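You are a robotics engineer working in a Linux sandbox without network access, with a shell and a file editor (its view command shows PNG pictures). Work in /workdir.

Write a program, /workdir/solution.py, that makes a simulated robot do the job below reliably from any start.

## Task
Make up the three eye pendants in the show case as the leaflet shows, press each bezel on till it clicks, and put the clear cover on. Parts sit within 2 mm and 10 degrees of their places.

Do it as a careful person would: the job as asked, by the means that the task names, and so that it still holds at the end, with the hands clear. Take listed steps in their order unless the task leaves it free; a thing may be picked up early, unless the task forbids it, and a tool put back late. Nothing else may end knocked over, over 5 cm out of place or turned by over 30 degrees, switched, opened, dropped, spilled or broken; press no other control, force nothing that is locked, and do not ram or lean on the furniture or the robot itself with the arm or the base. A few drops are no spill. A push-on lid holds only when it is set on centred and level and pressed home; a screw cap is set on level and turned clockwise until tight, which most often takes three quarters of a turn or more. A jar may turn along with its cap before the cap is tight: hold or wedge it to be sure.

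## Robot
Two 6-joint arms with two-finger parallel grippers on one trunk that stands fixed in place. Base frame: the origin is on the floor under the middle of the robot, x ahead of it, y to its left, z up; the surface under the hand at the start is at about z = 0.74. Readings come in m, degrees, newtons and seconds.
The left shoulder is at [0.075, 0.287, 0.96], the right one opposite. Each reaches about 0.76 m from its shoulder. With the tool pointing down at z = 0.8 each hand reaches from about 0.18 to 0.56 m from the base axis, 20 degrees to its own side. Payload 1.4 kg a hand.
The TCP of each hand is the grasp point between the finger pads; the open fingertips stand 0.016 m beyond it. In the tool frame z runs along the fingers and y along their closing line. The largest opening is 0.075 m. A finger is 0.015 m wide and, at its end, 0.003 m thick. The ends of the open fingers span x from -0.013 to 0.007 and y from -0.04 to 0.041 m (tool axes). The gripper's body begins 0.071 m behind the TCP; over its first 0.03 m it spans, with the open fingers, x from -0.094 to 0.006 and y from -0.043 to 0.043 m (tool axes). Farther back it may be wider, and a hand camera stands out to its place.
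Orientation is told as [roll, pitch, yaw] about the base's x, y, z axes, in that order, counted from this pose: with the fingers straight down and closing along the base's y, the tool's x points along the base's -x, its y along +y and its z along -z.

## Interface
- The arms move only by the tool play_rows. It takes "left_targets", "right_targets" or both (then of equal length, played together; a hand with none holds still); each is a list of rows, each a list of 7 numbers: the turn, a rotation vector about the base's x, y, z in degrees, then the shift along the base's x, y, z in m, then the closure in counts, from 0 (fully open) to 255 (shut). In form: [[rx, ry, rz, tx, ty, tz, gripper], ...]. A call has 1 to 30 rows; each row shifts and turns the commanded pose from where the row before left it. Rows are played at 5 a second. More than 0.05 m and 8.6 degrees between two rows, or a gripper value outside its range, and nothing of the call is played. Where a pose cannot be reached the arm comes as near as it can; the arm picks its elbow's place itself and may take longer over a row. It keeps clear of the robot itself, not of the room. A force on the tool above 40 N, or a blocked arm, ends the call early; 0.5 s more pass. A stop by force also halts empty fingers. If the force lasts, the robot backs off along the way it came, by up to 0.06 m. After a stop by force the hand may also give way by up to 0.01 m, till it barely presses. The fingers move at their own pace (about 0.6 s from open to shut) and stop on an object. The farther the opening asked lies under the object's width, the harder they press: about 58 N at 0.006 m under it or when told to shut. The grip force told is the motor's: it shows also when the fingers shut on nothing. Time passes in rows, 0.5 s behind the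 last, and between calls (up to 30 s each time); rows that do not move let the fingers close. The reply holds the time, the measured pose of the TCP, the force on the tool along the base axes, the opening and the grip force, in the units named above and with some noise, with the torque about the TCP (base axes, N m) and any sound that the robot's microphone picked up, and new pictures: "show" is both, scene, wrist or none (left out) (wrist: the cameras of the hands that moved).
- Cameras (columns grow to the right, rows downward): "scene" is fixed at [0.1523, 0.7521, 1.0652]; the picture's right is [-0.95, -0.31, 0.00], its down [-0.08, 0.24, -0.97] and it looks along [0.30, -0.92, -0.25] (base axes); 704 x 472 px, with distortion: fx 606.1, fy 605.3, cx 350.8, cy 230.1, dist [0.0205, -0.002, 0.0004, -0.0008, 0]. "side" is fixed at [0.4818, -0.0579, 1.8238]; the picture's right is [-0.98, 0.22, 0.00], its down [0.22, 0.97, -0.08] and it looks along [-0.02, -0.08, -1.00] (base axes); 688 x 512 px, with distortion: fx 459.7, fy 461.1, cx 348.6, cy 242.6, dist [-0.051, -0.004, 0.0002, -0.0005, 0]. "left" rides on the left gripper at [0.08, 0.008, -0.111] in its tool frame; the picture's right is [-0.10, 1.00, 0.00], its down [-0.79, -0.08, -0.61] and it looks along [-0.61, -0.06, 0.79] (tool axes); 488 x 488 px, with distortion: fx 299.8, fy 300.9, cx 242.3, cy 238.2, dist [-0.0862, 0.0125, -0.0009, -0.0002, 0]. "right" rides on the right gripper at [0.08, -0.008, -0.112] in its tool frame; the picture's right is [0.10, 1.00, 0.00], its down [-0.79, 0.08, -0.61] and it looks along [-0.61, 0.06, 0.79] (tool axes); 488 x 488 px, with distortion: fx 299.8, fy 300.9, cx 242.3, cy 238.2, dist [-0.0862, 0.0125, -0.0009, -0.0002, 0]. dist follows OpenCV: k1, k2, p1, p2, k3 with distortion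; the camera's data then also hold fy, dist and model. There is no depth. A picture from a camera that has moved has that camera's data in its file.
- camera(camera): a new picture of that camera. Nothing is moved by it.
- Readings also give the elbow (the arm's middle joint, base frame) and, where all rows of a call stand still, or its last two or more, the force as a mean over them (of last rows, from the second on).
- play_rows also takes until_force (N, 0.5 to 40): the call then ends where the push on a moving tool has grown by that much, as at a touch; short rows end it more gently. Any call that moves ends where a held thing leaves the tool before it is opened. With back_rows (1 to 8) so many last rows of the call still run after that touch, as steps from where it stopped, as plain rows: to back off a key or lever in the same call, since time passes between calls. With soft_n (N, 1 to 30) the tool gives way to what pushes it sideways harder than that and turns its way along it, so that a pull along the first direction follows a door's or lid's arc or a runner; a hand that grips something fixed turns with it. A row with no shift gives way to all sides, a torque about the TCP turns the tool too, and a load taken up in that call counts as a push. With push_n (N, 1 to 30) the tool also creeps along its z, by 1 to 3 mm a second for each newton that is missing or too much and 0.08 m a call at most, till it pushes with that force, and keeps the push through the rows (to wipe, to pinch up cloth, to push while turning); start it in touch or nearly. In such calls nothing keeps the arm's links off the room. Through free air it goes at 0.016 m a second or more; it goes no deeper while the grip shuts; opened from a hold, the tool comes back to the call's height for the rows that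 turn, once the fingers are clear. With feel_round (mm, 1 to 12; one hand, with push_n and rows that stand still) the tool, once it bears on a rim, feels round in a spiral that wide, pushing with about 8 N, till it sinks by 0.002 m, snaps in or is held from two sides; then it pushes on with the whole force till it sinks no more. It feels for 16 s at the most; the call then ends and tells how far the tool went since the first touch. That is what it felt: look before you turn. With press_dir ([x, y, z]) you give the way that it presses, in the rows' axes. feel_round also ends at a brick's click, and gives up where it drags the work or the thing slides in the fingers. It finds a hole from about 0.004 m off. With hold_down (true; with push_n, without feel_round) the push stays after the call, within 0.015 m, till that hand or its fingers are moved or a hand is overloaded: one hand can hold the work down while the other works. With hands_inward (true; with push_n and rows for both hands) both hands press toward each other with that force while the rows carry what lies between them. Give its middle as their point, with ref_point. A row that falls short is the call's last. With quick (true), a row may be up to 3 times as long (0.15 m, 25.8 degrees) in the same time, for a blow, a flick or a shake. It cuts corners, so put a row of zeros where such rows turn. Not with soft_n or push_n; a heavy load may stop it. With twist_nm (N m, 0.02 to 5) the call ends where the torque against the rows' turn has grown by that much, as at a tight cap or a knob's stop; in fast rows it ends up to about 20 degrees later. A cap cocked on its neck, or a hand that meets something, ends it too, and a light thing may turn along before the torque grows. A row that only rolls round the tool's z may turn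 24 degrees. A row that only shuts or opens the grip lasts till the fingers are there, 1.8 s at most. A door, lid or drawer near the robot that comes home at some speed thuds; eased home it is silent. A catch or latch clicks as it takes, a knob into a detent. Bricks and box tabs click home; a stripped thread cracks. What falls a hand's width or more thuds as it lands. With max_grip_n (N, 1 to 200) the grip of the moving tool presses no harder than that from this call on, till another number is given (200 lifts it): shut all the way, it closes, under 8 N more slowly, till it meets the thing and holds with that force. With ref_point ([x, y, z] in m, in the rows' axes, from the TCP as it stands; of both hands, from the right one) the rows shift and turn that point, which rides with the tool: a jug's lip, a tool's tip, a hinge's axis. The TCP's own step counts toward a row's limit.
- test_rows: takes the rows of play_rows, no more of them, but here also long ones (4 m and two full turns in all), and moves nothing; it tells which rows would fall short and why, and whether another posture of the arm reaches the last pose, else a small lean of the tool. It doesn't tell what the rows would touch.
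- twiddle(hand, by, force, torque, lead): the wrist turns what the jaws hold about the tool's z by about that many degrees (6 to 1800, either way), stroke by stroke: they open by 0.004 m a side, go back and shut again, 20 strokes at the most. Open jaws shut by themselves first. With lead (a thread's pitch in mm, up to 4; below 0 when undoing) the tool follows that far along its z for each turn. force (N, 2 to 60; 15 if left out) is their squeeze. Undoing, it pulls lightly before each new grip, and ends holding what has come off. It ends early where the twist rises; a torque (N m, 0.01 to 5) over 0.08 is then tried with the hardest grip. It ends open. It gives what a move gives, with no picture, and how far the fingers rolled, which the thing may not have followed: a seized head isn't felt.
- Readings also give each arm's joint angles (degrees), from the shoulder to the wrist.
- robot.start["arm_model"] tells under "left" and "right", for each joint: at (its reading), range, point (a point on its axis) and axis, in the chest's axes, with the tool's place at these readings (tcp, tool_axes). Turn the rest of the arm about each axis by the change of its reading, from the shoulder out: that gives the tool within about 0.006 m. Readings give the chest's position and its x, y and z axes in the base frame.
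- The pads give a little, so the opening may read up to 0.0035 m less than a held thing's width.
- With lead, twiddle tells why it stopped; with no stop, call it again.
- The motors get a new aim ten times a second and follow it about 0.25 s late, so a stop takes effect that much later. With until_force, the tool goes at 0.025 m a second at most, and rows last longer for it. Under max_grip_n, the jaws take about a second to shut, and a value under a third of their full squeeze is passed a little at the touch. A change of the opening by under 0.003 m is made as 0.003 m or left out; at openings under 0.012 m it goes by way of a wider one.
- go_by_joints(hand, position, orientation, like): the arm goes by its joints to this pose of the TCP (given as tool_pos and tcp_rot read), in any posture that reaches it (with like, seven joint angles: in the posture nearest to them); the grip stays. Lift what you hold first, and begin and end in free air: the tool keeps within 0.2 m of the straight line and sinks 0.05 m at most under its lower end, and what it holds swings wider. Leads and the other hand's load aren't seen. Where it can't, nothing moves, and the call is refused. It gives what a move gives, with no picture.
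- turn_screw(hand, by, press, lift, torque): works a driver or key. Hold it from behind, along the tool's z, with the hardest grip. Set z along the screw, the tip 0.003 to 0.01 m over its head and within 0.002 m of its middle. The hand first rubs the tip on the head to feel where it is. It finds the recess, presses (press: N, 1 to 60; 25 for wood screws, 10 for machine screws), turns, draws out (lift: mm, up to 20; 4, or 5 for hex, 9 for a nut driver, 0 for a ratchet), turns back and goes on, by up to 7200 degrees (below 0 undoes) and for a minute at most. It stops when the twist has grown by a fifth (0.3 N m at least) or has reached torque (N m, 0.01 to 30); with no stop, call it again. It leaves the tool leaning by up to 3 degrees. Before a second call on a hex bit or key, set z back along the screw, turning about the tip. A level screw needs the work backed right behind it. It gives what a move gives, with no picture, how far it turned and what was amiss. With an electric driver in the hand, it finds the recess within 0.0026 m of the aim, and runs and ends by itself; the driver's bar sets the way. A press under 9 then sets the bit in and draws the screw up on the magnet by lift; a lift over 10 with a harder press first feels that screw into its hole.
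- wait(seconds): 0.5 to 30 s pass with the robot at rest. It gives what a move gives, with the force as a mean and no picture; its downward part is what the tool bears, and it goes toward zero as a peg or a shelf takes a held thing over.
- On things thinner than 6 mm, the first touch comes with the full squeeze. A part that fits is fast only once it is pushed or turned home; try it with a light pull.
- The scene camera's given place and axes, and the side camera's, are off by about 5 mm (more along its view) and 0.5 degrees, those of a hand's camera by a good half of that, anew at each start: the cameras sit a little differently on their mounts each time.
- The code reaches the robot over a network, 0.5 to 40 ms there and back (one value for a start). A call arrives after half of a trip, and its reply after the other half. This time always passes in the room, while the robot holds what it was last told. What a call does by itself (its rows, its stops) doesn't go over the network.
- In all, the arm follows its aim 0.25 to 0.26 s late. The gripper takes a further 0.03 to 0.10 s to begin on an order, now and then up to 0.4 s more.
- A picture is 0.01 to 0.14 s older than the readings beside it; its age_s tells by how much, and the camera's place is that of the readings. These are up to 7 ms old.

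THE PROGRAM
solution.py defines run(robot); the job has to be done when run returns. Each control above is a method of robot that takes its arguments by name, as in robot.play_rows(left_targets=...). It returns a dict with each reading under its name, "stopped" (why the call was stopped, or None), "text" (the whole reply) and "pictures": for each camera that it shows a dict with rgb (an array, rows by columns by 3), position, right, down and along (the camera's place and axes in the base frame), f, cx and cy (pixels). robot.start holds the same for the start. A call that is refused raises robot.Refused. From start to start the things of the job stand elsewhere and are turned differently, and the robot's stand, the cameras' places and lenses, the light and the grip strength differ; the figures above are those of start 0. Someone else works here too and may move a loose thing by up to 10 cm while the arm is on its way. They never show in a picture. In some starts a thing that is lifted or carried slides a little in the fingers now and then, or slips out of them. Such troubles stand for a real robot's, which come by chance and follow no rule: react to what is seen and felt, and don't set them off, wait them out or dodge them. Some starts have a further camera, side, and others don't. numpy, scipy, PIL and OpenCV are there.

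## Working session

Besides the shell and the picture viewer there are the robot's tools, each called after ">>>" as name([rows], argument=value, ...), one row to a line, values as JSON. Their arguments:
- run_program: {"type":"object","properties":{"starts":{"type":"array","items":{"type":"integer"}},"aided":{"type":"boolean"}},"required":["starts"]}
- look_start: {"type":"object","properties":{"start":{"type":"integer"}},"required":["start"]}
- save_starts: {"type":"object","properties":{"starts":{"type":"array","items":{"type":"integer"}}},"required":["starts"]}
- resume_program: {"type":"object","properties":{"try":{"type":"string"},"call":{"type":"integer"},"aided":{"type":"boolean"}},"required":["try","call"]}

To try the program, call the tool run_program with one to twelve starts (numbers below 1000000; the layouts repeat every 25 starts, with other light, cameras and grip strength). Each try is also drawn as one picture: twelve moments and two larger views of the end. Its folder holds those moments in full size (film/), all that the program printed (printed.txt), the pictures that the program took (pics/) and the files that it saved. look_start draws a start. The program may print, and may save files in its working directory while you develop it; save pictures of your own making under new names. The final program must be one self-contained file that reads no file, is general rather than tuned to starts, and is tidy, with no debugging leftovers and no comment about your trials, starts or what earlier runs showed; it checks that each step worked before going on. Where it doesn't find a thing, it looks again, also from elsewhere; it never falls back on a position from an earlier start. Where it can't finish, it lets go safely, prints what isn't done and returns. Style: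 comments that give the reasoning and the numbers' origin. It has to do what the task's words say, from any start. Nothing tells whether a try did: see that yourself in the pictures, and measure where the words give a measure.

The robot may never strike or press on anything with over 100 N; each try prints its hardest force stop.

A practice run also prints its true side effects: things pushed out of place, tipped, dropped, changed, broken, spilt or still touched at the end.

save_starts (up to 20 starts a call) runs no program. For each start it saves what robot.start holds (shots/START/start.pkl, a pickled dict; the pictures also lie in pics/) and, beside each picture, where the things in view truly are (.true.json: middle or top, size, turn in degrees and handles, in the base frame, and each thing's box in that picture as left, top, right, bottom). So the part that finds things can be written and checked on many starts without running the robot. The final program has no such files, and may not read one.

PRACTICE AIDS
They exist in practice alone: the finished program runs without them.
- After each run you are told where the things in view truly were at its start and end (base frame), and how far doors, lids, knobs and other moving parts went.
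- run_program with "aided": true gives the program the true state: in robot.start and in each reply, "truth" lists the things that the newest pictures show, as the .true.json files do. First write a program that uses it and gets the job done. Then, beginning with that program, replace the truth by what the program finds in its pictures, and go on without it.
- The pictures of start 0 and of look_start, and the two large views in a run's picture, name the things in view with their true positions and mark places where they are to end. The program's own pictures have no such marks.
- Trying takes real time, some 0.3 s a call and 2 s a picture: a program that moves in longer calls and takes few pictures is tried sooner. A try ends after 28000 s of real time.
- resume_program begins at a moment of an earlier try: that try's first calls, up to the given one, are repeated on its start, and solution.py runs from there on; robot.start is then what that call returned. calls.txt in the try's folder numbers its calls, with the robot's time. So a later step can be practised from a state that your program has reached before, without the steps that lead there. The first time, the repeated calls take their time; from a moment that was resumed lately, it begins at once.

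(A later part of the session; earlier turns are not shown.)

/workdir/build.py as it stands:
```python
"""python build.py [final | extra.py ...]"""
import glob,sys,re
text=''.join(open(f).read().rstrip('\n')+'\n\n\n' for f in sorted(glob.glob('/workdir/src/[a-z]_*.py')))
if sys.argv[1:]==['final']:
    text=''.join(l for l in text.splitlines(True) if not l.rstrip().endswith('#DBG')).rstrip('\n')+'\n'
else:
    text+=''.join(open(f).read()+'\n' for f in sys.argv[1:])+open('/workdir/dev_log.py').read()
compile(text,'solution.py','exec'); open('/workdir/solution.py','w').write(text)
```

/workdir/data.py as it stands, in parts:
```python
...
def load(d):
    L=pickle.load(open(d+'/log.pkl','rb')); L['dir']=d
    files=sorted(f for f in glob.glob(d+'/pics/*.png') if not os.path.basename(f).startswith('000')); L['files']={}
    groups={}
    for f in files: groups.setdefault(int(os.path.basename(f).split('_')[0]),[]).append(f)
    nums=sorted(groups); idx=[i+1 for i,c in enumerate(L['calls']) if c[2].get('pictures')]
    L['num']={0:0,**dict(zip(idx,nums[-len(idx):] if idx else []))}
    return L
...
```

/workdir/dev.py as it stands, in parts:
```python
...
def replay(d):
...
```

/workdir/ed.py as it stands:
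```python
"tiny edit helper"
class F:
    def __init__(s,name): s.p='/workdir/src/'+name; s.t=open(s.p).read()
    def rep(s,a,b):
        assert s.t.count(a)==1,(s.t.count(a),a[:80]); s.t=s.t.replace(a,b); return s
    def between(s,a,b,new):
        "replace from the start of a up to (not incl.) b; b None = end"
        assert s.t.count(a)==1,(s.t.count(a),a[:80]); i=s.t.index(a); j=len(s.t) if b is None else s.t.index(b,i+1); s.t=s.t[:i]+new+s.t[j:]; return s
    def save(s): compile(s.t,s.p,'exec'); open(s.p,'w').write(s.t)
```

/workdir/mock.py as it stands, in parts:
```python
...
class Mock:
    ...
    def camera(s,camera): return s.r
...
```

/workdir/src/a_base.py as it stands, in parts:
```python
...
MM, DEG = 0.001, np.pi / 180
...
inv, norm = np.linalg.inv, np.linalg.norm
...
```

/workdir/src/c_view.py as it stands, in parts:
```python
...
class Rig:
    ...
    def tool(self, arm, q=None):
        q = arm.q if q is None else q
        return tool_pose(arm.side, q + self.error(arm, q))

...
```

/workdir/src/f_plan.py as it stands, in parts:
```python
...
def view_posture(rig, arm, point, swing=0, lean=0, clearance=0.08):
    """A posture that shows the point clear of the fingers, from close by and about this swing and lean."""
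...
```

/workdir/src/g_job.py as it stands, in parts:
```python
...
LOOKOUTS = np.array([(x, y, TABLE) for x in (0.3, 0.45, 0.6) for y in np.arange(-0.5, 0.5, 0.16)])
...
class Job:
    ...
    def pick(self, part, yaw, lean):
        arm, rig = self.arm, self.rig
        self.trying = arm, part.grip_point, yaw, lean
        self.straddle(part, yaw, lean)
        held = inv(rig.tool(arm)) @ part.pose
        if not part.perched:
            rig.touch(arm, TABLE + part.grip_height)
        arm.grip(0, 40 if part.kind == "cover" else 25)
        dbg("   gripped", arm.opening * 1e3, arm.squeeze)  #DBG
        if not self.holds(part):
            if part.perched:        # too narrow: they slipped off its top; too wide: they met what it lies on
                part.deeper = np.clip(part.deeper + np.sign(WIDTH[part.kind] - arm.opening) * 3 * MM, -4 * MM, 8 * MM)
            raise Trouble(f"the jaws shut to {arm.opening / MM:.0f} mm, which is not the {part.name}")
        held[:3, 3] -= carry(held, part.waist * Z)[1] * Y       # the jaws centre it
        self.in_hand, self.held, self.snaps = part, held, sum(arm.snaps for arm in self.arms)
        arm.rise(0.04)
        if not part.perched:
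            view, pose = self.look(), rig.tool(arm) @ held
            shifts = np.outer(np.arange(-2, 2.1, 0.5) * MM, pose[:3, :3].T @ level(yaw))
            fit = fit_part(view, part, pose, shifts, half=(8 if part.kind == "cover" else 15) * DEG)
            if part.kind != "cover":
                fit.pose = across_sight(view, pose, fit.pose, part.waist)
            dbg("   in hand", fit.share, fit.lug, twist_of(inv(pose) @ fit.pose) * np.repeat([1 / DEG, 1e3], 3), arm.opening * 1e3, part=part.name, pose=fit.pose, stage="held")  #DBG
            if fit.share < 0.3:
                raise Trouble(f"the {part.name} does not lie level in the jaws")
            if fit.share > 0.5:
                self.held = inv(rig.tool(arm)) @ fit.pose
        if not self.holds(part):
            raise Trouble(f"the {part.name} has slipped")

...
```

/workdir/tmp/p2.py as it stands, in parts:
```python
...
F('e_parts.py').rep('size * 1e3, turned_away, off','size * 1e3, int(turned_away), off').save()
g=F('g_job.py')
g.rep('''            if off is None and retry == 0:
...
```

```bash
cd /workdir && python - <<'E'
from ed import F
F('g_job.py').rep('''        self.in_hand, self.held, self.snaps = part, held, sum(arm.snaps for arm in self.arms)
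''','''        self.in_hand, self.held, part.leads = part, held, []
        self.snaps = sum(arm.snaps for arm in self.arms)
''').save()
E
python - <<'E'
import pickle,glob,collections
for d in sorted(glob.glob('/workdir/runs/02[0-5]*')):
    L=pickle.load(open(d+'/log.pkl','rb')); big={}
    for n,(nm,k,r) in enumerate(L['calls'],1):
        for t in r.get('truth',[]):
            if t.get('tilt',0)>45 and t['name']!='leaflet': big.setdefault(t['name'],[]).append((n,t['tilt']))
    sl=[(n,a[1][:34]) for n,a,k in L['notes'] if a[:1]==('TROUBLE',) and ('slip' in a[1] or 'slid' in a[1] or 'left the' in a[1] or 'level' in a[1])]
    if big or sl: print(d[14:],{k:(v[0],v[-1]) for k,v in big.items()},sl)
E
python - <<'E'
from dev import *
L,rig,V=replay('runs/025_start120'); v=next(v for v in V if v.n>60); arms=list(rig.mounts)
for lane in(-.428,-.588):
    arms[1].lane[0]=lane
    for p in LOOKOUTS:
        if p[1]<lane-.05: continue
        for a in arms:
            if a.side*p[1]<-.15: continue
            for sw in(35,-35,0):
                try: q=view_posture(rig,a,p,swing=sw*DEG,clearance=.12)
                except Trouble: print('no',lane,p,a.name,sw); continue
                T=rig.tool(a,q); c=rig.camera(a,q)[:3,3]
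                if T[0,3]>.6 or c[0]>.63 or norm(c-p)>.3: print(lane,p,a.name,sw,T[:3,3],c,norm(c-p))
E
python build.py && timeout 600 python mock.py 0 2>&1 | tail -5
```

```text
020_start9 {} [(287, 'the gold bezel does not lie level '), (307, 'the gold bezel does not lie level '), (333, 'the gold bezel does not lie level '), (358, 'the gold bezel does not lie level ')]
023_start14 {} [(129, 'the silver back does not lie level')]
024_start100 {} [(414, 'the left arm was stopped: stopped '), (430, 'the left arm was stopped: stopped ')]
024_start103 {} [(121, 'the right arm was stopped: stopped'), (451, 'the cover does not lie level in th')]
024_start104 {} [(116, 'the silver back does not lie level'), (304, 'the blue eye does not lie level in')]
024_start113 {} [(253, 'the orange eye does not lie level '), (314, 'the gold bezel has slid in the jaw'), (386, 'the silver bezel does not lie leve')]
024_start114 {} [(104, 'the silver back does not lie level'), (361, 'the orange eye does not lie level '), (382, 'the orange eye does not lie level '), (408, 'the orange eye does not lie level ')]
025_start117 {} [(105, 'the left arm was stopped: stopped '), (147, 'the left arm was stopped: stopped ')]
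025_start120 {} [(508, 'the right arm was stopped: stopped')]
-0.428 [ 0.6  -0.02  0.74] left 35 [0.52 0.   0.91] [0.4  0.05 0.98] 0.31999947316556254
-0.428 [ 0.6  -0.02  0.74] left -35 [0.53 0.05 0.93] [0.46 0.15 1.  ] 0.33999940747558655
-0.428 [ 0.6  -0.02  0.74] left 0 [0.52 0.02 0.91] [0.42 0.09 0.98] 0.31999942387635727
-0.428 [0.6  0.14 0.74] right 0 [0.49 0.06 0.93] [ 0.4  -0.02  0.99] 0.35999959443510476
-0.588 [ 0.6  -0.02  0.74] left 35 [0.52 0.   0.91] [0.4  0.05 0.98] 0.31999947316556254
-0.588 [ 0.6  -0.02  0.74] left -35 [0.53 0.05 0.93] [0.46 0.15 1.  ] 0.33999940747558655
-0.588 [ 0.6  -0.02  0.74] left 0 [0.52 0.02 0.91] [0.42 0.09 0.98] 0.31999942387635727
-0.588 [0.6  0.14 0.74] right 0 [0.49 0.06 0.93] [ 0.4  -0.02  0.99] 0.35999959443510476
CRASH                                                 ^^^^^^^^^^^^^^^^^^^^^^^^^^^^^
RuntimeError: dev cap

calls 661 rows 6850
```

```bash
cd /workdir && ls && python build.py && wc -l solution.py src/*.py && ls runs 2>/dev/null | tail -5
```

```text
an1.py
an2.py
an3.py
an4.py
an5.py
an7.py
build.py
casebundle.py
casefit.py
casetool.py
data.py
dev.py
dev_log.py
e1.py
e10.py
e11.py
e12.py
e13.py
e2.py
e3.py
e4.py
e5.py
e6.py
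e7.py
e8.py
e9.py
ed.py
explib.py
kin.py
lay.py
lay2.py
mock.py
o.sh
pics
pm.py
pv.py
reach.py
runs
s.sh
sheet.py
shots
solution.py
src
start0
t1.py
t10.py
t11.py
t12.py
t13.py
t14.py
t15.py
t16.py
t17.py
t18.py
t19.py
t2.py
t20.py
t21.py
t22.py
t23.py
t24.py
t25.py
t26.py
t27.py
t28.py
t29.py
t3.py
t30.py
t31.py
t32.py
t33.py
t34.py
t35.py
t36.py
t37.py
t38.py
t39.py
t4.py
t40.py
t41.py
t42.py
t43.py
t44.py
t45.py
t46.py
t47.py
t48.py
t49.py
t5.py
t50.py
t51.py
t52.py
t53.py
t54.py
t55.py
t56.py
t57.py
t58.py
t59.py
t6.py
t60.py
t61.py
t62.py
t63.py
t64.py
t65.py
t66.py
t67.py
t68.py
t69.py
t7.py
t70.py
t71.py
t72.py
t73.py
t74.py
t75.py
t8.py
t9.py
tmp
tr.py
vis.py
why.py
  2085 solution.py
   132 src/a_base.py
   186 src/b_arm.py
   313 src/c_view.py
    94 src/d_case.py
   423 src/e_parts.py
   253 src/f_plan.py
   644 src/g_job.py
  4130 total
025_start121
025_start122
025_start123
026_start117
027_start117
```

>>> run_program(starts=[109,116,117,120,123,124,110,113], aided=true)

```text
start 109: the program ran to its end; ended at 672 s after 439 calls; force stops 0; side effects: none; picture: runs/028_start109/film.png
truly, at the start (base frame, m): show case middle [0.377, 0.059, 0.755], turned 103.0 degrees; locket back middle [0.452, -0.114, 0.744], turned 102.0 degrees; locket eye middle [0.372, 0.327, 0.746], turned 29.0 degrees; locket back middle [0.499, -0.23, 0.744], turned 13.0 degrees; locket eye middle [0.381, 0.234, 0.746], turned -145.0 degrees; locket back middle [0.524, -0.013, 0.744], turned -49.0 degrees; locket eye middle [0.529, 0.147, 0.746], turned -50.0 degrees; case cover middle [0.676, 0.368, 0.766], turned 122.0 degrees; snap bezel middle [0.566, -0.189, 0.745], turned 78.0 degrees; snap bezel middle [0.264, -0.02, 0.745], turned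 137.0 degrees; snap bezel middle [0.502, -0.347, 0.745], turned -146.0 degrees; clay horn middle [0.45, 0.53, 0.76], turned -90.0 degrees; clay horn middle [0.508, 0.53, 0.76], turned -90.0 degrees; dragon eye middle [0.45, 0.655, 0.75], turned -65.0 degrees; drying board middle [0.46, 0.285, 0.747], turned -90.0 degrees; clay horn middle [0.566, 0.53, 0.76], turned -90.0 degrees
truly, at the end (base frame, m): show case middle [0.378, 0.059, 0.755], turned 103.0 degrees; locket back middle [0.389, 0.005, 0.77], turned 105.0 degrees; locket eye middle [0.393, 0.006, 0.778], turned -10.0 degrees; locket back middle [0.376, 0.059, 0.77], turned 103.0 degrees; locket eye middle [0.38, 0.06, 0.778], turned -174.0 degrees; locket back middle [0.364, 0.114, 0.77], turned 104.0 degrees; locket eye middle [0.368, 0.116, 0.778], turned -59.0 degrees; case cover middle [0.378, 0.059, 0.784], turned 103.0 degrees; snap bezel middle [0.394, 0.006, 0.776], turned 108.0 degrees; snap bezel middle [0.381, 0.06, 0.776], turned -143.0 degrees; snap bezel middle [0.368, 0.115, 0.776], turned -85.0 degrees; drying board middle [0.46, 0.285, 0.747], turned -90.0 degrees; clay horn middle [0.45, 0.53, 0.76], turned -90.0 degrees; clay horn middle [0.508, 0.53, 0.76], turned -90.0 degrees; clay horn middle [0.566, 0.53, 0.76], turned -90.0 degrees; dragon eye middle [0.45, 0.655, 0.75], turned -65.0 degrees
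The three pendants are made up and the cover is on.

start 116: the program ran to its end; ended at 757 s after 482 calls; force stops 0; side effects: none; picture: runs/028_start116/film.png
truly, at the start (base frame, m): show case middle [0.626, -0.072, 0.755], turned -48.0 degrees; locket back middle [0.541, -0.29, 0.744], turned 120.0 degrees; locket eye middle [0.334, 0.112, 0.751], turned 160.0 degrees; locket back middle [0.336, -0.303, 0.744], turned 96.0 degrees; locket eye middle [0.533, 0.262, 0.746], turned -4.0 degrees; locket back middle [0.665, -0.405, 0.744], turned -95.0 degrees; locket eye middle [0.478, -0.094, 0.746], turned -23.0 degrees; case cover middle [0.686, 0.209, 0.766], turned -90.0 degrees; snap bezel middle [0.334, -0.173, 0.745], turned -86.0 degrees; snap bezel middle [0.523, 0.126, 0.745], turned -104.0 degrees; snap bezel middle [0.469, -0.189, 0.745], turned -157.0 degrees; drying board middle [0.38, 0.064, 0.747], turned -78.0 degrees; clay horn middle [0.5, 0.38, 0.76], turned -90.0 degrees; clay horn middle [0.558, 0.38, 0.76], turned -90.0 degrees
truly, at the end (base frame, m): show case middle [0.626, -0.072, 0.755], turned -48.0 degrees; locket back middle [0.591, -0.029, 0.77], turned -48.0 degrees; locket eye middle [0.587, -0.032, 0.778], turned 83.0 degrees; locket back middle [0.628, -0.071, 0.77], turned -48.0 degrees; locket eye middle [0.625, -0.074, 0.778], turned -43.0 degrees; locket back middle [0.665, -0.113, 0.77], turned -46.0 degrees; locket eye middle [0.663, -0.116, 0.778], turned -15.0 degrees; case cover middle [0.627, -0.073, 0.784], turned -48.0 degrees; snap bezel middle [0.587, -0.033, 0.776], turned -87.0 degrees; snap bezel middle [0.625, -0.074, 0.776], turned -151.0 degrees; snap bezel middle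 [0.662, -0.116, 0.776], turned -155.0 degrees; clay horn middle [0.5, 0.38, 0.76], turned -90.0 degrees; clay horn middle [0.558, 0.38, 0.76], turned -90.0 degrees; dragon eye middle [0.5, 0.505, 0.75], turned -65.0 degrees; drying board middle [0.38, 0.064, 0.747], turned -78.0 degrees; clay horn middle [0.616, 0.38, 0.76], turned -90.0 degrees
The three pendants are made up and the cover is on.

start 117: the program ran to its end; ended at 857 s after 575 calls; force stops 0; side effects: none; picture: runs/028_start117/film.png
truly, at the start (base frame, m): show case middle [0.507, 0.032, 0.755], turned -178.0 degrees; locket back middle [0.263, -0.228, 0.744], turned -47.0 degrees; locket eye middle [0.447, 0.258, 0.754], turned 58.0 degrees; locket back middle [0.471, -0.37, 0.744], turned 165.0 degrees; locket eye middle [0.342, 0.345, 0.746], turned -20.0 degrees; locket back middle [0.555, -0.157, 0.744], turned -109.0 degrees; locket eye middle [0.397, 0.286, 0.754], turned 118.0 degrees; case cover middle [0.575, 0.31, 0.766], turned -89.0 degrees; snap bezel middle [0.576, -0.076, 0.745], turned 27.0 degrees; snap bezel middle [0.299, -0.064, 0.745], turned -123.0 degrees; snap bezel middle [0.567, 0.173, 0.745], turned -135.0 degrees; drying board middle [0.425, 0.275, 0.747], turned -61.0 degrees; clay horn middle [0.45, 0.53, 0.76], turned -90.0 degrees; clay horn middle [0.508, 0.53, 0.76], turned -90.0 degrees; clay horn middle [0.566, 0.53, 0.76], turned -90.0 degrees; clay horn middle [0.624, 0.53, 0.76], turned -90.0 degrees
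truly, at the end (base frame, m): show case middle [0.508, 0.032, 0.755], turned -178.0 degrees; locket back middle [0.564, 0.033, 0.77], turned -175.0 degrees; locket eye middle [0.564, 0.038, 0.778], turned 125.0 degrees; locket back middle [0.508, 0.03, 0.77], turned -178.0 degrees; locket eye middle [0.508, 0.034, 0.778], turned -58.0 degrees; locket back middle [0.452, 0.028, 0.77], turned -178.0 degrees; locket eye middle [0.452, 0.032, 0.778], turned 79.0 degrees; case cover middle [0.508, 0.032, 0.784], turned -178.0 degrees; snap bezel middle [0.564, 0.038, 0.776], turned 41.0 degrees; snap bezel middle [0.508, 0.035, 0.776], turned -108.0 degrees; snap bezel middle [0.452, 0.032, 0.776], turned -145.0 degrees; drying board middle [0.425, 0.275, 0.747], turned -61.0 degrees; clay horn middle [0.566, 0.53, 0.76], turned -90.0 degrees; clay horn middle [0.624, 0.53, 0.76], turned -90.0 degrees
The three pendants are made up and the cover is on.

start 120: the program ran to its end; ended at 821 s after 540 calls; force stops 0; side effects: none; picture: runs/028_start120/film.png
truly, at the start (base frame, m): show case middle [0.525, -0.07, 0.755], turned -81.0 degrees; locket back middle [0.273, -0.25, 0.744], turned 9.0 degrees; locket eye middle [0.365, -0.156, 0.752], turned -16.0 degrees; locket back middle [0.611, -0.239, 0.744], turned 78.0 degrees; locket eye middle [0.433, 0.335, 0.746], turned -168.0 degrees; locket back middle [0.378, -0.14, 0.744], turned 152.0 degrees; locket eye middle [0.421, -0.013, 0.752], turned -65.0 degrees; case cover middle [0.567, 0.182, 0.766], turned -100.0 degrees; snap bezel middle [0.635, -0.337, 0.745], turned -110.0 degrees; snap bezel middle [0.399, -0.029, 0.745], turned 108.0 degrees; snap bezel middle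 [0.371, -0.266, 0.745], turned -171.0 degrees; drying board middle [0.46, 0.185, 0.747], turned -90.0 degrees
truly, at the end (base frame, m): show case middle [0.524, -0.068, 0.755], turned -80.0 degrees; locket back middle [0.517, -0.013, 0.77], turned -79.0 degrees; locket eye middle [0.512, -0.013, 0.778], turned -116.0 degrees; locket back middle [0.527, -0.068, 0.77], turned -82.0 degrees; locket eye middle [0.522, -0.069, 0.778], turned 153.0 degrees; locket back middle [0.536, -0.123, 0.77], turned -78.0 degrees; locket eye middle [0.531, -0.124, 0.778], turned -76.0 degrees; case cover middle [0.524, -0.068, 0.784], turned -80.0 degrees; snap bezel middle [0.513, -0.013, 0.776], turned -81.0 degrees; snap bezel middle [0.522, -0.069, 0.776], turned 93.0 degrees; snap bezel middle [0.531, -0.124, 0.776], turned -161.0 degrees; clay horn middle [0.45, 0.43, 0.76], turned -90.0 degrees; clay horn middle [0.508, 0.43, 0.76], turned -90.0 degrees; drying board middle [0.46, 0.185, 0.747], turned -90.0 degrees; dragon eye middle [0.45, 0.555, 0.75], turned -65.0 degrees; clay horn middle [0.566, 0.43, 0.76], turned -90.0 degrees
The three pendants are made up and the cover is on.

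start 123: the program ran to its end; ended at 965 s after 634 calls; force stops 0; side effects: none; picture: runs/028_start123/film.png
truly, at the start (base frame, m): show case middle [0.556, -0.166, 0.755], turned -85.0 degrees; locket back middle [0.6, -0.461, 0.744], turned -101.0 degrees; locket eye middle [0.422, 0.029, 0.746], turned -88.0 degrees; locket back middle [0.395, -0.55, 0.744], turned -69.0 degrees; locket eye middle [0.453, 0.172, 0.746], turned 44.0 degrees; locket back middle [0.396, -0.342, 0.744], turned -72.0 degrees; locket eye middle [0.497, -0.027, 0.76], turned -177.0 degrees; case cover middle [0.667, 0.139, 0.766], turned -103.0 degrees; snap bezel middle [0.671, -0.266, 0.745], turned 125.0 degrees; snap bezel middle [0.498, -0.313, 0.745], turned -84.0 degrees; snap bezel middle [0.426, -0.113, 0.745], turned 179.0 degrees; dragon eye middle [0.5, 0.405, 0.75], turned -65.0 degrees; clay horn middle [0.5, 0.28, 0.76], turned -90.0 degrees; clay eyelid middle [0.583, 0.383, 0.757], turned -94.0 degrees; clay horn middle [0.558, 0.28, 0.76], turned -90.0 degrees; plaque base middle [0.58, 0.59, 0.752], turned -90.0 degrees
truly, at the end (base frame, m): show case middle [0.555, -0.163, 0.755], turned -85.0 degrees; locket back middle [0.552, -0.107, 0.77], turned -82.0 degrees; locket eye middle [0.548, -0.108, 0.778], turned -99.0 degrees; locket back middle [0.557, -0.163, 0.77], turned -84.0 degrees; locket eye middle [0.553, -0.164, 0.778], turned 12.0 degrees; locket back middle [0.562, -0.219, 0.77], turned -84.0 degrees; locket eye middle [0.558, -0.219, 0.778], turned 172.0 degrees; case cover middle [0.556, -0.164, 0.784], turned -85.0 degrees; snap bezel middle [0.548, -0.108, 0.776], turned 150.0 degrees; snap bezel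 middle [0.553, -0.164, 0.776], turned -64.0 degrees; snap bezel middle [0.558, -0.219, 0.776], turned 158.0 degrees; clay horn middle [0.5, 0.28, 0.76], turned -90.0 degrees; dragon eye middle [0.5, 0.405, 0.75], turned -65.0 degrees; clay horn middle [0.558, 0.28, 0.76], turned -90.0 degrees; clay eyelid middle [0.583, 0.383, 0.757], turned -94.0 degrees; clay horn middle [0.616, 0.28, 0.76], turned -90.0 degrees
The three pendants are made up and the cover is on.

start 124: the program ran to its end; ended at 695 s after 466 calls; force stops 0; side effects: none; picture: runs/028_start124/film.png
truly, at the start (base frame, m): show case middle [0.541, -0.059, 0.755], turned -78.0 degrees; locket back middle [0.41, -0.167, 0.744], turned 75.0 degrees; locket eye middle [0.543, 0.18, 0.746], turned 65.0 degrees; locket back middle [0.315, -0.254, 0.744], turned 102.0 degrees; locket eye middle [0.431, 0.294, 0.746], turned -161.0 degrees; locket back middle [0.49, -0.35, 0.744], turned -84.0 degrees; locket eye middle [0.423, -0.103, 0.746], turned -101.0 degrees; case cover middle [0.634, 0.232, 0.766], turned -102.0 degrees; snap bezel middle [0.365, -0.069, 0.745], turned 165.0 degrees; snap bezel middle [0.572, -0.342, 0.745], turned 28.0 degrees; snap bezel middle [0.634, -0.23, 0.745], turned -14.0 degrees; clay horn middle [0.45, 0.43, 0.76], turned -90.0 degrees; dragon eye middle [0.45, 0.555, 0.75], turned -65.0 degrees; clay horn middle [0.508, 0.43, 0.76], turned -90.0 degrees; clay eyelid middle [0.533, 0.533, 0.757], turned -94.0 degrees; clay horn middle [0.566, 0.43, 0.76], turned -90.0 degrees
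truly, at the end (base frame, m): show case middle [0.541, -0.059, 0.755], turned -78.0 degrees; locket back middle [0.532, -0.004, 0.77], turned -78.0 degrees; locket eye middle [0.527, -0.004, 0.778], turned 45.0 degrees; locket back middle [0.543, -0.059, 0.77], turned -78.0 degrees; locket eye middle [0.538, -0.06, 0.778], turned 168.0 degrees; locket back middle [0.555, -0.113, 0.77], turned -77.0 degrees; locket eye middle [0.551, -0.115, 0.778], turned -118.0 degrees; case cover middle [0.542, -0.06, 0.784], turned -78.0 degrees; snap bezel middle [0.527, -0.005, 0.776], turned 164.0 degrees; snap bezel middle [0.539, -0.06, 0.776], turned 59.0 degrees; snap bezel middle [0.551, -0.114, 0.776], turned -4.0 degrees; clay horn middle [0.45, 0.43, 0.76], turned -90.0 degrees; clay horn middle [0.508, 0.43, 0.76], turned -90.0 degrees; drying board middle [0.461, 0.185, 0.747], turned -90.0 degrees; dragon eye middle [0.45, 0.555, 0.75], turned -65.0 degrees; clay horn middle [0.566, 0.43, 0.76], turned -90.0 degrees
The three pendants are made up and the cover is on.

start 110: the program ran to its end; ended at 813 s after 494 calls; force stops 0; side effects: none; picture: runs/028_start110/film.png
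truly, at the start (base frame, m): show case middle [0.417, 0.065, 0.755], turned -174.0 degrees; locket back middle [0.581, -0.066, 0.744], turned 22.0 degrees; locket eye middle [0.511, -0.081, 0.746], turned -8.0 degrees; locket back middle [0.457, -0.238, 0.744], turned 43.0 degrees; locket eye middle [0.434, 0.245, 0.746], turned -93.0 degrees; locket back middle [0.604, 0.072, 0.744], turned -152.0 degrees; locket eye middle [0.516, 0.309, 0.759], turned 137.0 degrees; case cover middle [0.649, 0.266, 0.766], turned 86.0 degrees; snap bezel middle [0.493, -0.154, 0.745], turned -49.0 degrees; snap bezel middle [0.702, -0.073, 0.745], turned -56.0 degrees; snap bezel middle [0.786, -0.314, 0.745], turned 175.0 degrees; drying board middle [0.511, 0.242, 0.747], turned -104.0 degrees; clay horn middle [0.5, 0.48, 0.76], turned -90.0 degrees
truly, at the end (base frame, m): show case middle [0.417, 0.065, 0.755], turned -174.0 degrees; locket back middle [0.473, 0.069, 0.77], turned -175.0 degrees; locket eye middle [0.473, 0.074, 0.778], turned -1.0 degrees; locket back middle [0.417, 0.064, 0.77], turned -174.0 degrees; locket eye middle [0.417, 0.068, 0.778], turned -123.0 degrees; locket back middle [0.362, 0.058, 0.77], turned -173.0 degrees; locket eye middle [0.361, 0.063, 0.778], turned 144.0 degrees; case cover middle [0.417, 0.065, 0.784], turned 6.0 degrees; snap bezel middle [0.473, 0.073, 0.776], turned -27.0 degrees; snap bezel middle [0.417, 0.069, 0.776], turned -32.0 degrees; snap bezel middle [0.361, 0.063, 0.776], turned -143.0 degrees; clay horn middle [0.5, 0.48, 0.76], turned -90.0 degrees; drying board middle [0.511, 0.242, 0.747], turned -104.0 degrees; clay horn middle [0.558, 0.48, 0.76], turned -90.0 degrees; dragon eye middle [0.5, 0.605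, 0.75], turned -65.0 degrees; clay horn middle [0.616, 0.48, 0.76], turned -90.0 degrees
The three pendants are made up and the cover is on.

start 113: the program ran to its end; ended at 714 s after 463 calls; force stops 0; side effects: none; picture: runs/028_start113/film.png
truly, at the start (base frame, m): show case middle [0.471, -0.042, 0.755], turned 178.0 degrees; locket back middle [0.629, -0.209, 0.744], turned -42.0 degrees; locket eye middle [0.424, 0.118, 0.746], turned 63.0 degrees; locket back middle [0.419, -0.331, 0.744], turned -77.0 degrees; locket eye middle [0.507, 0.07, 0.746], turned -136.0 degrees; locket back middle [0.626, 0.09, 0.744], turned -127.0 degrees; locket eye middle [0.629, 0.015, 0.746], turned 102.0 degrees; case cover middle [0.657, 0.231, 0.766], turned 83.0 degrees; snap bezel middle [0.448, -0.251, 0.745], turned 180.0 degrees; snap bezel middle [0.69, -0.028, 0.745], turned -1.0 degrees; snap bezel middle [0.383, -0.157, 0.745], turned -32.0 degrees; clay horn middle [0.5, 0.48, 0.76], turned -90.0 degrees; dragon eye middle [0.5, 0.605, 0.75], turned -65.0 degrees; clay horn middle [0.558, 0.48, 0.76], turned -90.0 degrees; drying board middle [0.51, 0.235, 0.747], turned -90.0 degrees; clay eyelid middle [0.583, 0.583, 0.757], turned -94.0 degrees
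truly, at the end (base frame, m): show case middle [0.471, -0.042, 0.755], turned 178.0 degrees; locket back middle [0.528, -0.045, 0.77], turned 179.0 degrees; locket eye middle [0.528, -0.04, 0.778], turned 42.0 degrees; locket back middle [0.472, -0.044, 0.77], turned 178.0 degrees; locket eye middle [0.472, -0.039, 0.778], turned -144.0 degrees; locket back middle [0.416, -0.042, 0.77], turned 177.0 degrees; locket eye middle [0.416, -0.038, 0.778], turned 84.0 degrees; case cover middle [0.472, -0.042, 0.784], turned -1.0 degrees; snap bezel middle [0.528, -0.041, 0.776], turned -161.0 degrees; snap bezel middle [0.472, -0.039, 0.776], turned -5.0 degrees; snap bezel middle [0.416, -0.038, 0.776], turned -13.0 degrees; clay horn middle [0.5, 0.48, 0.76], turned -90.0 degrees; drying board middle [0.51, 0.235, 0.747], turned -90.0 degrees; clay horn middle [0.558, 0.48, 0.76], turned -90.0 degrees; dragon eye middle [0.5, 0.605, 0.75], turned -65.0 degrees; clay horn middle [0.616, 0.48, 0.76], turned -90.0 degrees
The three pendants are made up and the cover is on.
```

```bash
cd /workdir && rm -rf tmp/src_028 && cp -r src tmp/src_028 && cat src/a_base.py src/b_arm.py
```

```text
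"""Make up three eye pendants in the show case and put its cover on."""
import functools

import cv2
import numpy as np
from scipy import ndimage
from scipy.spatial.transform import Rotation

MM, DEG = 0.001, np.pi / 180
TABLE = 0.74
X, Y, Z = np.eye(3)


class Trouble(Exception):
    """A step did not come off; the message says what was seen or felt."""


class Lost(Trouble):
    """A thing was looked for from all round, in vain."""


# ---------------------------------------------------------------- geometry

def turn(axis, angle):
    """Rotation matrix about a unit axis; a stack of them for an array of angles."""
    cross = np.cross(np.eye(3), axis)
    angle = np.asarray(angle, float)[..., None, None]
    return np.eye(3) + np.sin(angle) * cross + (1 - np.cos(angle)) * (cross @ cross)


def frame(axes=np.eye(3), origin=(0, 0, 0)):
    """A 4 x 4 pose, or a stack of poses."""
    axes, origin = np.asarray(axes), np.asarray(origin)
    pose = np.zeros(np.broadcast_shapes(axes.shape[:-2], origin.shape[:-1]) + (4, 4))
    pose[..., :3, :3], pose[..., :3, 3], pose[..., 3, 3] = axes, origin, 1
    return pose


def small(twist):
    """The pose that turns by twist[:3] and shifts by twist[3:]."""
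    return frame(cv2.Rodrigues(np.array(twist[:3], float))[0], twist[3:])


def twist_of(pose):
    return np.r_[Rotation.from_matrix(pose[:3, :3]).as_rotvec(), pose[:3, 3]]


def carry(pose, points):
    return np.asarray(points) @ pose[:3, :3].T + pose[:3, 3]


def wrap(angle, period=2 * np.pi):
    return (angle + period / 2) % period - period / 2


def heading(vector):
    return np.arctan2(vector[..., 1], vector[..., 0])


def level(angle):
    """The level unit vector with this heading."""
    return np.stack([np.cos(angle), np.sin(angle), np.zeros_like(angle)], -1)


def hand_axes(yaw, lean):
    """Tool axes with a level closing line and the fingers leaning out along the heading yaw."""
    return turn(Z, yaw) @ turn(Y, np.pi - np.asarray(lean))


inv, norm = np.linalg.inv, np.linalg.norm

# ---------------------------------------------------------------- the arm's links

# Link lengths and ranges are those of robot.start["arm_model"].
SHOULDER = np.array([0.06, 0.3, 0.9598])
JOINT_AXES = [Z, Y, Y, Y, X, Z]
LINKS = np.array([[0.02, 0, 0], [0, 0, 0.264], [-0.0602, 0, 0.245], [0, 0, 0.074],
                  [0, 0, 0], [0.044, 0, 0.1662]])
# The ranges are cut short by the few degrees that friction and a press add to a motor's aim. The elbow
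# stays bent by 22 degrees: that costs 10 mm of reach, and a straighter one reads friction as a large force.
LOWEST = np.array([-100, -30, 36, -78, -75, -110]) * DEG
HIGHEST = np.array([100, 110, 165, 82, 75, 110]) * DEG


def link_frames(side, q):
    """The frame behind each of the six joints, and the tool's."""
    axes, origin, frames = np.eye(3), SHOULDER * [1, side, 1], []
    for axis, angle, link in zip(JOINT_AXES, q, LINKS):
        axes = axes @ turn(axis, angle)
        frames.append(frame(axes, origin))
        origin = origin + axes @ link
    return frames + [frame(axes, origin)]


def tool_pose(side, q):
    return link_frames(side, q)[-1]


def jacobian(side, q, point=(0, 0, 0)):
    """Turn and shift of a point of the tool for a unit turn of each joint (base axes)."""
    *frames, tool = link_frames(side, q)
    axes = np.array([f[:3, :3] @ axis for f, axis in zip(frames, JOINT_AXES)])
    levers = carry(tool, point) - np.array([f[:3, 3] for f in frames])
    return np.vstack([axes.T, np.cross(axes, levers).T])


def solve_joints(side, pose):
    """Joint angles for a tool pose or a stack of them.

    A pose too far away gives the nearest one, with the elbow just outside its range.
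    """
    axes = pose[..., :3, :3]
    wrist = pose[..., :3, 3] - axes @ LINKS[5] - SHOULDER * [1, side, 1]
    swing = heading(wrist)
    axes = turn(Z, -swing) @ axes
    tilt = -np.arcsin(np.clip(axes[..., 1, 2], -1, 1))
    pitch = np.arctan2(axes[..., 0, 2], axes[..., 2, 2]) % (2 * np.pi)
    roll = heading((turn(X, -tilt) @ turn(Y, -pitch) @ axes)[..., 0])
    out = norm(wrist[..., :2], axis=-1) - LINKS[0, 0] - LINKS[3, 2] * np.sin(pitch)
    up = wrist[..., 2] - LINKS[3, 2] * np.cos(pitch)
    upper, fore = LINKS[1, 2], norm(LINKS[2])
    cosine = (out**2 + up**2 - upper**2 - fore**2) / (2 * upper * fore)
    bend = np.arccos(np.clip(cosine, -1, np.cos(22 * DEG)))
    lift = np.arctan2(out, up) - np.arctan2(fore * np.sin(bend), upper + fore * np.cos(bend))
    elbow = bend + np.arctan2(-LINKS[2, 0], LINKS[2, 2])
    return np.stack([swing, lift, elbow, pitch - lift - elbow, tilt, roll], -1)


def in_range(q):
    return ((q >= LOWEST) & (q <= HIGHEST)).all(-1)


# ---------------------------------------------------------------- moving an arm

# A joint comes to rest short of its aim by about this much, whichever way it went.
FRICTION = np.array([0.35, 0.9, 0.45, 0.4, 0.42, 0.45]) * DEG
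# Torque for a radian between aim and joint, from pressing the fingertips on the table.
STIFFNESS = np.array([80, 76, 80, 19, 15, 12.])
WIDEST = 0.075
# The fingertips' corner on the camera's side (tool frame): their lowest point when they lean out.
TIP = np.array([0.006, 0, 0.016])


def hand_outline(opening):
    """Points on the outside of the fingers, the gripper's body and the camera (tool frame)."""
    points = []
    for up in np.array([0, 4, 9, 16, 25, 36, 50, 67]) * MM:
        # A finger is a wedge: 10 mm by 3 mm at its end, and wider on the side away from the camera.
        for x in np.linspace(TIP[0], -0.004 - 0.95 * up - 6 * up**2, 3 + int(up / 0.012)):
            for y in (opening / 2, opening / 2 + 0.003 + 0.3 * up):
                points += [(x, y, TIP[2] - up), (x, -y, TIP[2] - up)]
    for x, z in ((0.097, -0.098), (0.111, -0.116), (0.063, -0.124)):
        points += [(x, y, z) for y in (-0.03, -0.01, 0.01, 0.03)]
    return np.array(points)


def span(poses):
    """The least and the greatest y of the wrist, the gripper's body and the camera, each taken as a ball."""
    middles, radii = np.array([-LINKS[5], (-0.044, 0, -0.1), (0.095, 0, -0.112)]), [0.07, 0.066, 0.035]
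    across = poses[..., 1, :3] @ middles.T + poses[..., 1, 3:]
    return (across - radii).min(-1), (across + radii).max(-1)


class Arm:
    """One arm, steered joint by joint.

    Friction holds each joint anywhere within a band round its aim. So the aims are kept as joint
    angles, each is set beyond its goal by the friction, and the rows are worked out from them.
    """

    def __init__(self, robot, name):
        self.robot, self.name = robot, name
        self.side = 1 if name == "left" else -1
        self.closure = 0
        self.read(robot.start)
        self.aim = self.q.copy()
        self.sag = np.zeros(6)      # middle of the friction band, learnt from each move's end
        # The hand's range of y. It ends 3 cm short of the other, parked hand, and on the right at a wall,
        # which is taken to be close by till pictures tell more.
        self.lane = [-0.22, np.inf] if self.side > 0 else [-0.39, 0.22]
        self.snaps = 0              # how many the microphone has heard
        self.true_pose = lambda q: tool_pose(self.side, q)      # the Rig puts a better one here

    def read(self, reply):
        """Take in a reply. Joint angles and tool pose are both rounded; together they are finer."""
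        def told(what):
            return np.array(reply[f"{self.name}_{what}"], float)

        mirror = np.where([1, 0, 0, 0, 1, 1], -self.side, 1)
        q = (np.delete(told("joint angles"), 2) - [0, 0, 0, 0, 90, 0]) * DEG * mirror
        axes = Rotation.from_euler("xyz", told("tcp_rot"), degrees=True).as_matrix() @ turn(Y, np.pi)
        own = tool_pose(self.side, q)
        miss = np.r_[twist_of(frame(axes) @ inv(own))[:3], told("tool_pos") - own[:3, 3]]
        weight = 1 / np.repeat([0.06 * DEG, 0.1 * MM, 0.035 * DEG], [3, 3, 6])
        system = np.vstack([jacobian(self.side, q), np.eye(6)]) * weight[:, None]
        self.q = q + np.linalg.lstsq(system, np.r_[miss, np.zeros(6)] * weight, rcond=None)[0]
        self.opening = float(told("gripper_width"))
        self.force, self.squeeze = told("wrist_force"), float(told("grasp_force"))  #DBG

    def rows_to(self, aim):
        """Rows that take the aim there on a straight line in joint space, within a row's limits."""
        for count in range(1, 200):
            poses = [tool_pose(self.side, q) for q in np.linspace(self.aim, aim, count + 1)]
            rows = np.array([[*twist_of(b @ inv(a))[:3] / DEG, *(b - a)[:3, 3], self.closure]
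                             for a, b in zip(poses, poses[1:])])
            if norm(rows[:, :3], axis=1).max() < 8 and norm(rows[:, 3:6], axis=1).max() < 0.04:
                break
        self.aim = np.array(aim)
        return rows.tolist()

    def play(self, aims, **options):
        rows = [row for aim in aims for row in self.rows_to(aim)]
        for first in range(0, len(rows), 30):
            reply = self.robot.play_rows(**{f"{self.name}_targets": rows[first:first + 30]}, **options)
            self.read(reply)
            self.snaps += any(word in str(reply.get("heard")) for word in ("snap", "click"))
            if reply["stopped"] or "out of reach" in reply["text"]:
                self.aim = self.q.copy()        # the rest of the rows is lost
                raise Trouble(f"the {self.name} arm was stopped: {reply['stopped'] or 'out of reach'}")

    def follow(self, path, learn=0.6):
        """Go through these joint angles, and rest in the middle of the friction band.

        This share of the miss at the end corrects the band's middle; it is 0 where the hand touches something.
        """
        path = np.array([self.q, *path])
        way = np.clip(np.diff(path, axis=0) / (0.3 * DEG), -1, 1)
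        aims = path[1:] + self.sag + way * FRICTION
        self.play([*aims, aims[-1], path[-1] + self.sag])
        self.sag += learn * np.clip(path[-1] - self.q, -DEG, DEG) * np.abs(way[-1])

    def raised(self, q, height):
        """The posture with the tool this much higher, or the nearest that the joints allow."""
        return self.shifted(q, height * Z)

    def shifted(self, q, shift):
        pose = frame(origin=shift) @ tool_pose(self.side, q)
        return np.clip(solve_joints(self.side, pose), LOWEST, HIGHEST)

    def lowest(self, q):
        return carry(self.true_pose(q), hand_outline(self.opening))[:, 2].min()

    def drawn_in(self, q):
        """The posture with the fingertips near enough to swing clear of the leaflets at the back."""
        out = (carry(self.true_pose(q), TIP) - SHOULDER * [1, self.side, 1]) * [1, 1, 0]
        return self.shifted(q, out * min(0, 0.58 / norm(out) - 1))

    def upward(self, q, floor):
        """A path straight up from a posture till all of the hand is above the floor."""
        short = floor - self.lowest(q)
        steps = int(np.ceil(short / 0.02))
        return [self.raised(q, short * (k + 1) / steps) for k in range(steps)]

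    def travel(self, goal, floor=TABLE + 0.075):
        """Up, across and down to a posture. The default floor clears the cover's knob by 2 cm."""
        up, down = self.upward(self.q, floor), self.upward(goal, floor)
        corners = [(up or [self.q])[-1], (down or [goal])[-1]]
        if abs(goal[0] - self.q[0]) > 8 * DEG:
            corners[1:1] = map(self.drawn_in, corners)
        across = [q for a, b in zip(corners, corners[1:]) if np.abs(b - a).max() > 1e-6
                  for q in np.linspace(a, b, int(np.abs(b - a).max() / (6 * DEG)) + 2)[1:]]
        for q in across[:-1]:
            while self.lowest(q) < floor - 0.008:
                q[1] -= 0.5 * DEG
            while span(self.true_pose(q))[0] < self.lane[0] - 0.004:
                q[0] += 0.5 * DEG
        path = [*up, *across, *down[-2::-1]]
        self.follow(path + [goal] if down or not path else path)

    def rise(self, height):
        """Straight up, slowly at first."""
        self.follow([self.raised(self.q, share * height) for share in (0.2, 0.5, 1)])

    def posture(self, bearing, reach, height, lean, swing=0):
        """Joint angles with the tool this far out; a positive bearing or swing is toward the other arm."""
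        origin = SHOULDER * [1, self.side, 0] + reach * level(-self.side * bearing) + height * Z
        axes = hand_axes(-self.side * (bearing + swing), lean)
        return np.clip(solve_joints(self.side, frame(axes, origin)), LOWEST, HIGHEST)

    def park(self):
        """Out of the other arm's way: 10 degrees outward, or as far as the lane has room for the hand."""
        room = np.abs(self.lane).max() - SHOULDER[1] - 0.072
        self.travel(self.posture(-min(room / 0.3, 10 * DEG), 0.26, 1, 0))

    def lever(self, q):
        """How far the fingertips sink for a radian of the shoulder joint."""
        return -jacobian(self.side, q, TIP)[5, 1]

    def sink(self, depth):
        """Lower the hand by the shoulder joint alone: the others stick, and so add no scatter."""
        aim = self.aim.copy()
        aim[1] = self.q[1] + self.sag[1] + FRICTION[1] + depth / self.lever(self.q)
        self.play([*np.linspace(self.aim, aim, 4)[1:], aim])

    def tip_height(self):
        return carry(self.true_pose(self.q), TIP)[2]

    def land(self, depth):
        """Sink by about this much and on till the fingertips rest on something."""
        self.sink(depth + 2 * MM)
        for _ in range(4):
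            before = self.tip_height()
            self.sink(5 * MM)
            if before - self.tip_height() < 1.2 * MM:
                return
        raise Trouble("the fingers found nothing to rest on")

    def push(self, force, point=TIP, rows=3):
        """Bear on something with this force at this point of the tool; no force relaxes the arm."""
        wind = jacobian(self.side, self.q, point)[3:].T @ force / STIFFNESS
        aim = self.q + self.sag + wind + np.clip(wind, -FRICTION, FRICTION)
        self.play([*np.linspace(self.aim, aim, rows + 1)[1:], aim])

    def grip(self, opening, force=None):
        self.closure = int(round(np.clip(255 * (1 - opening / WIDEST), 0, 255)))
        self.play([self.aim], **({"max_grip_n": force} if force else {}))
```

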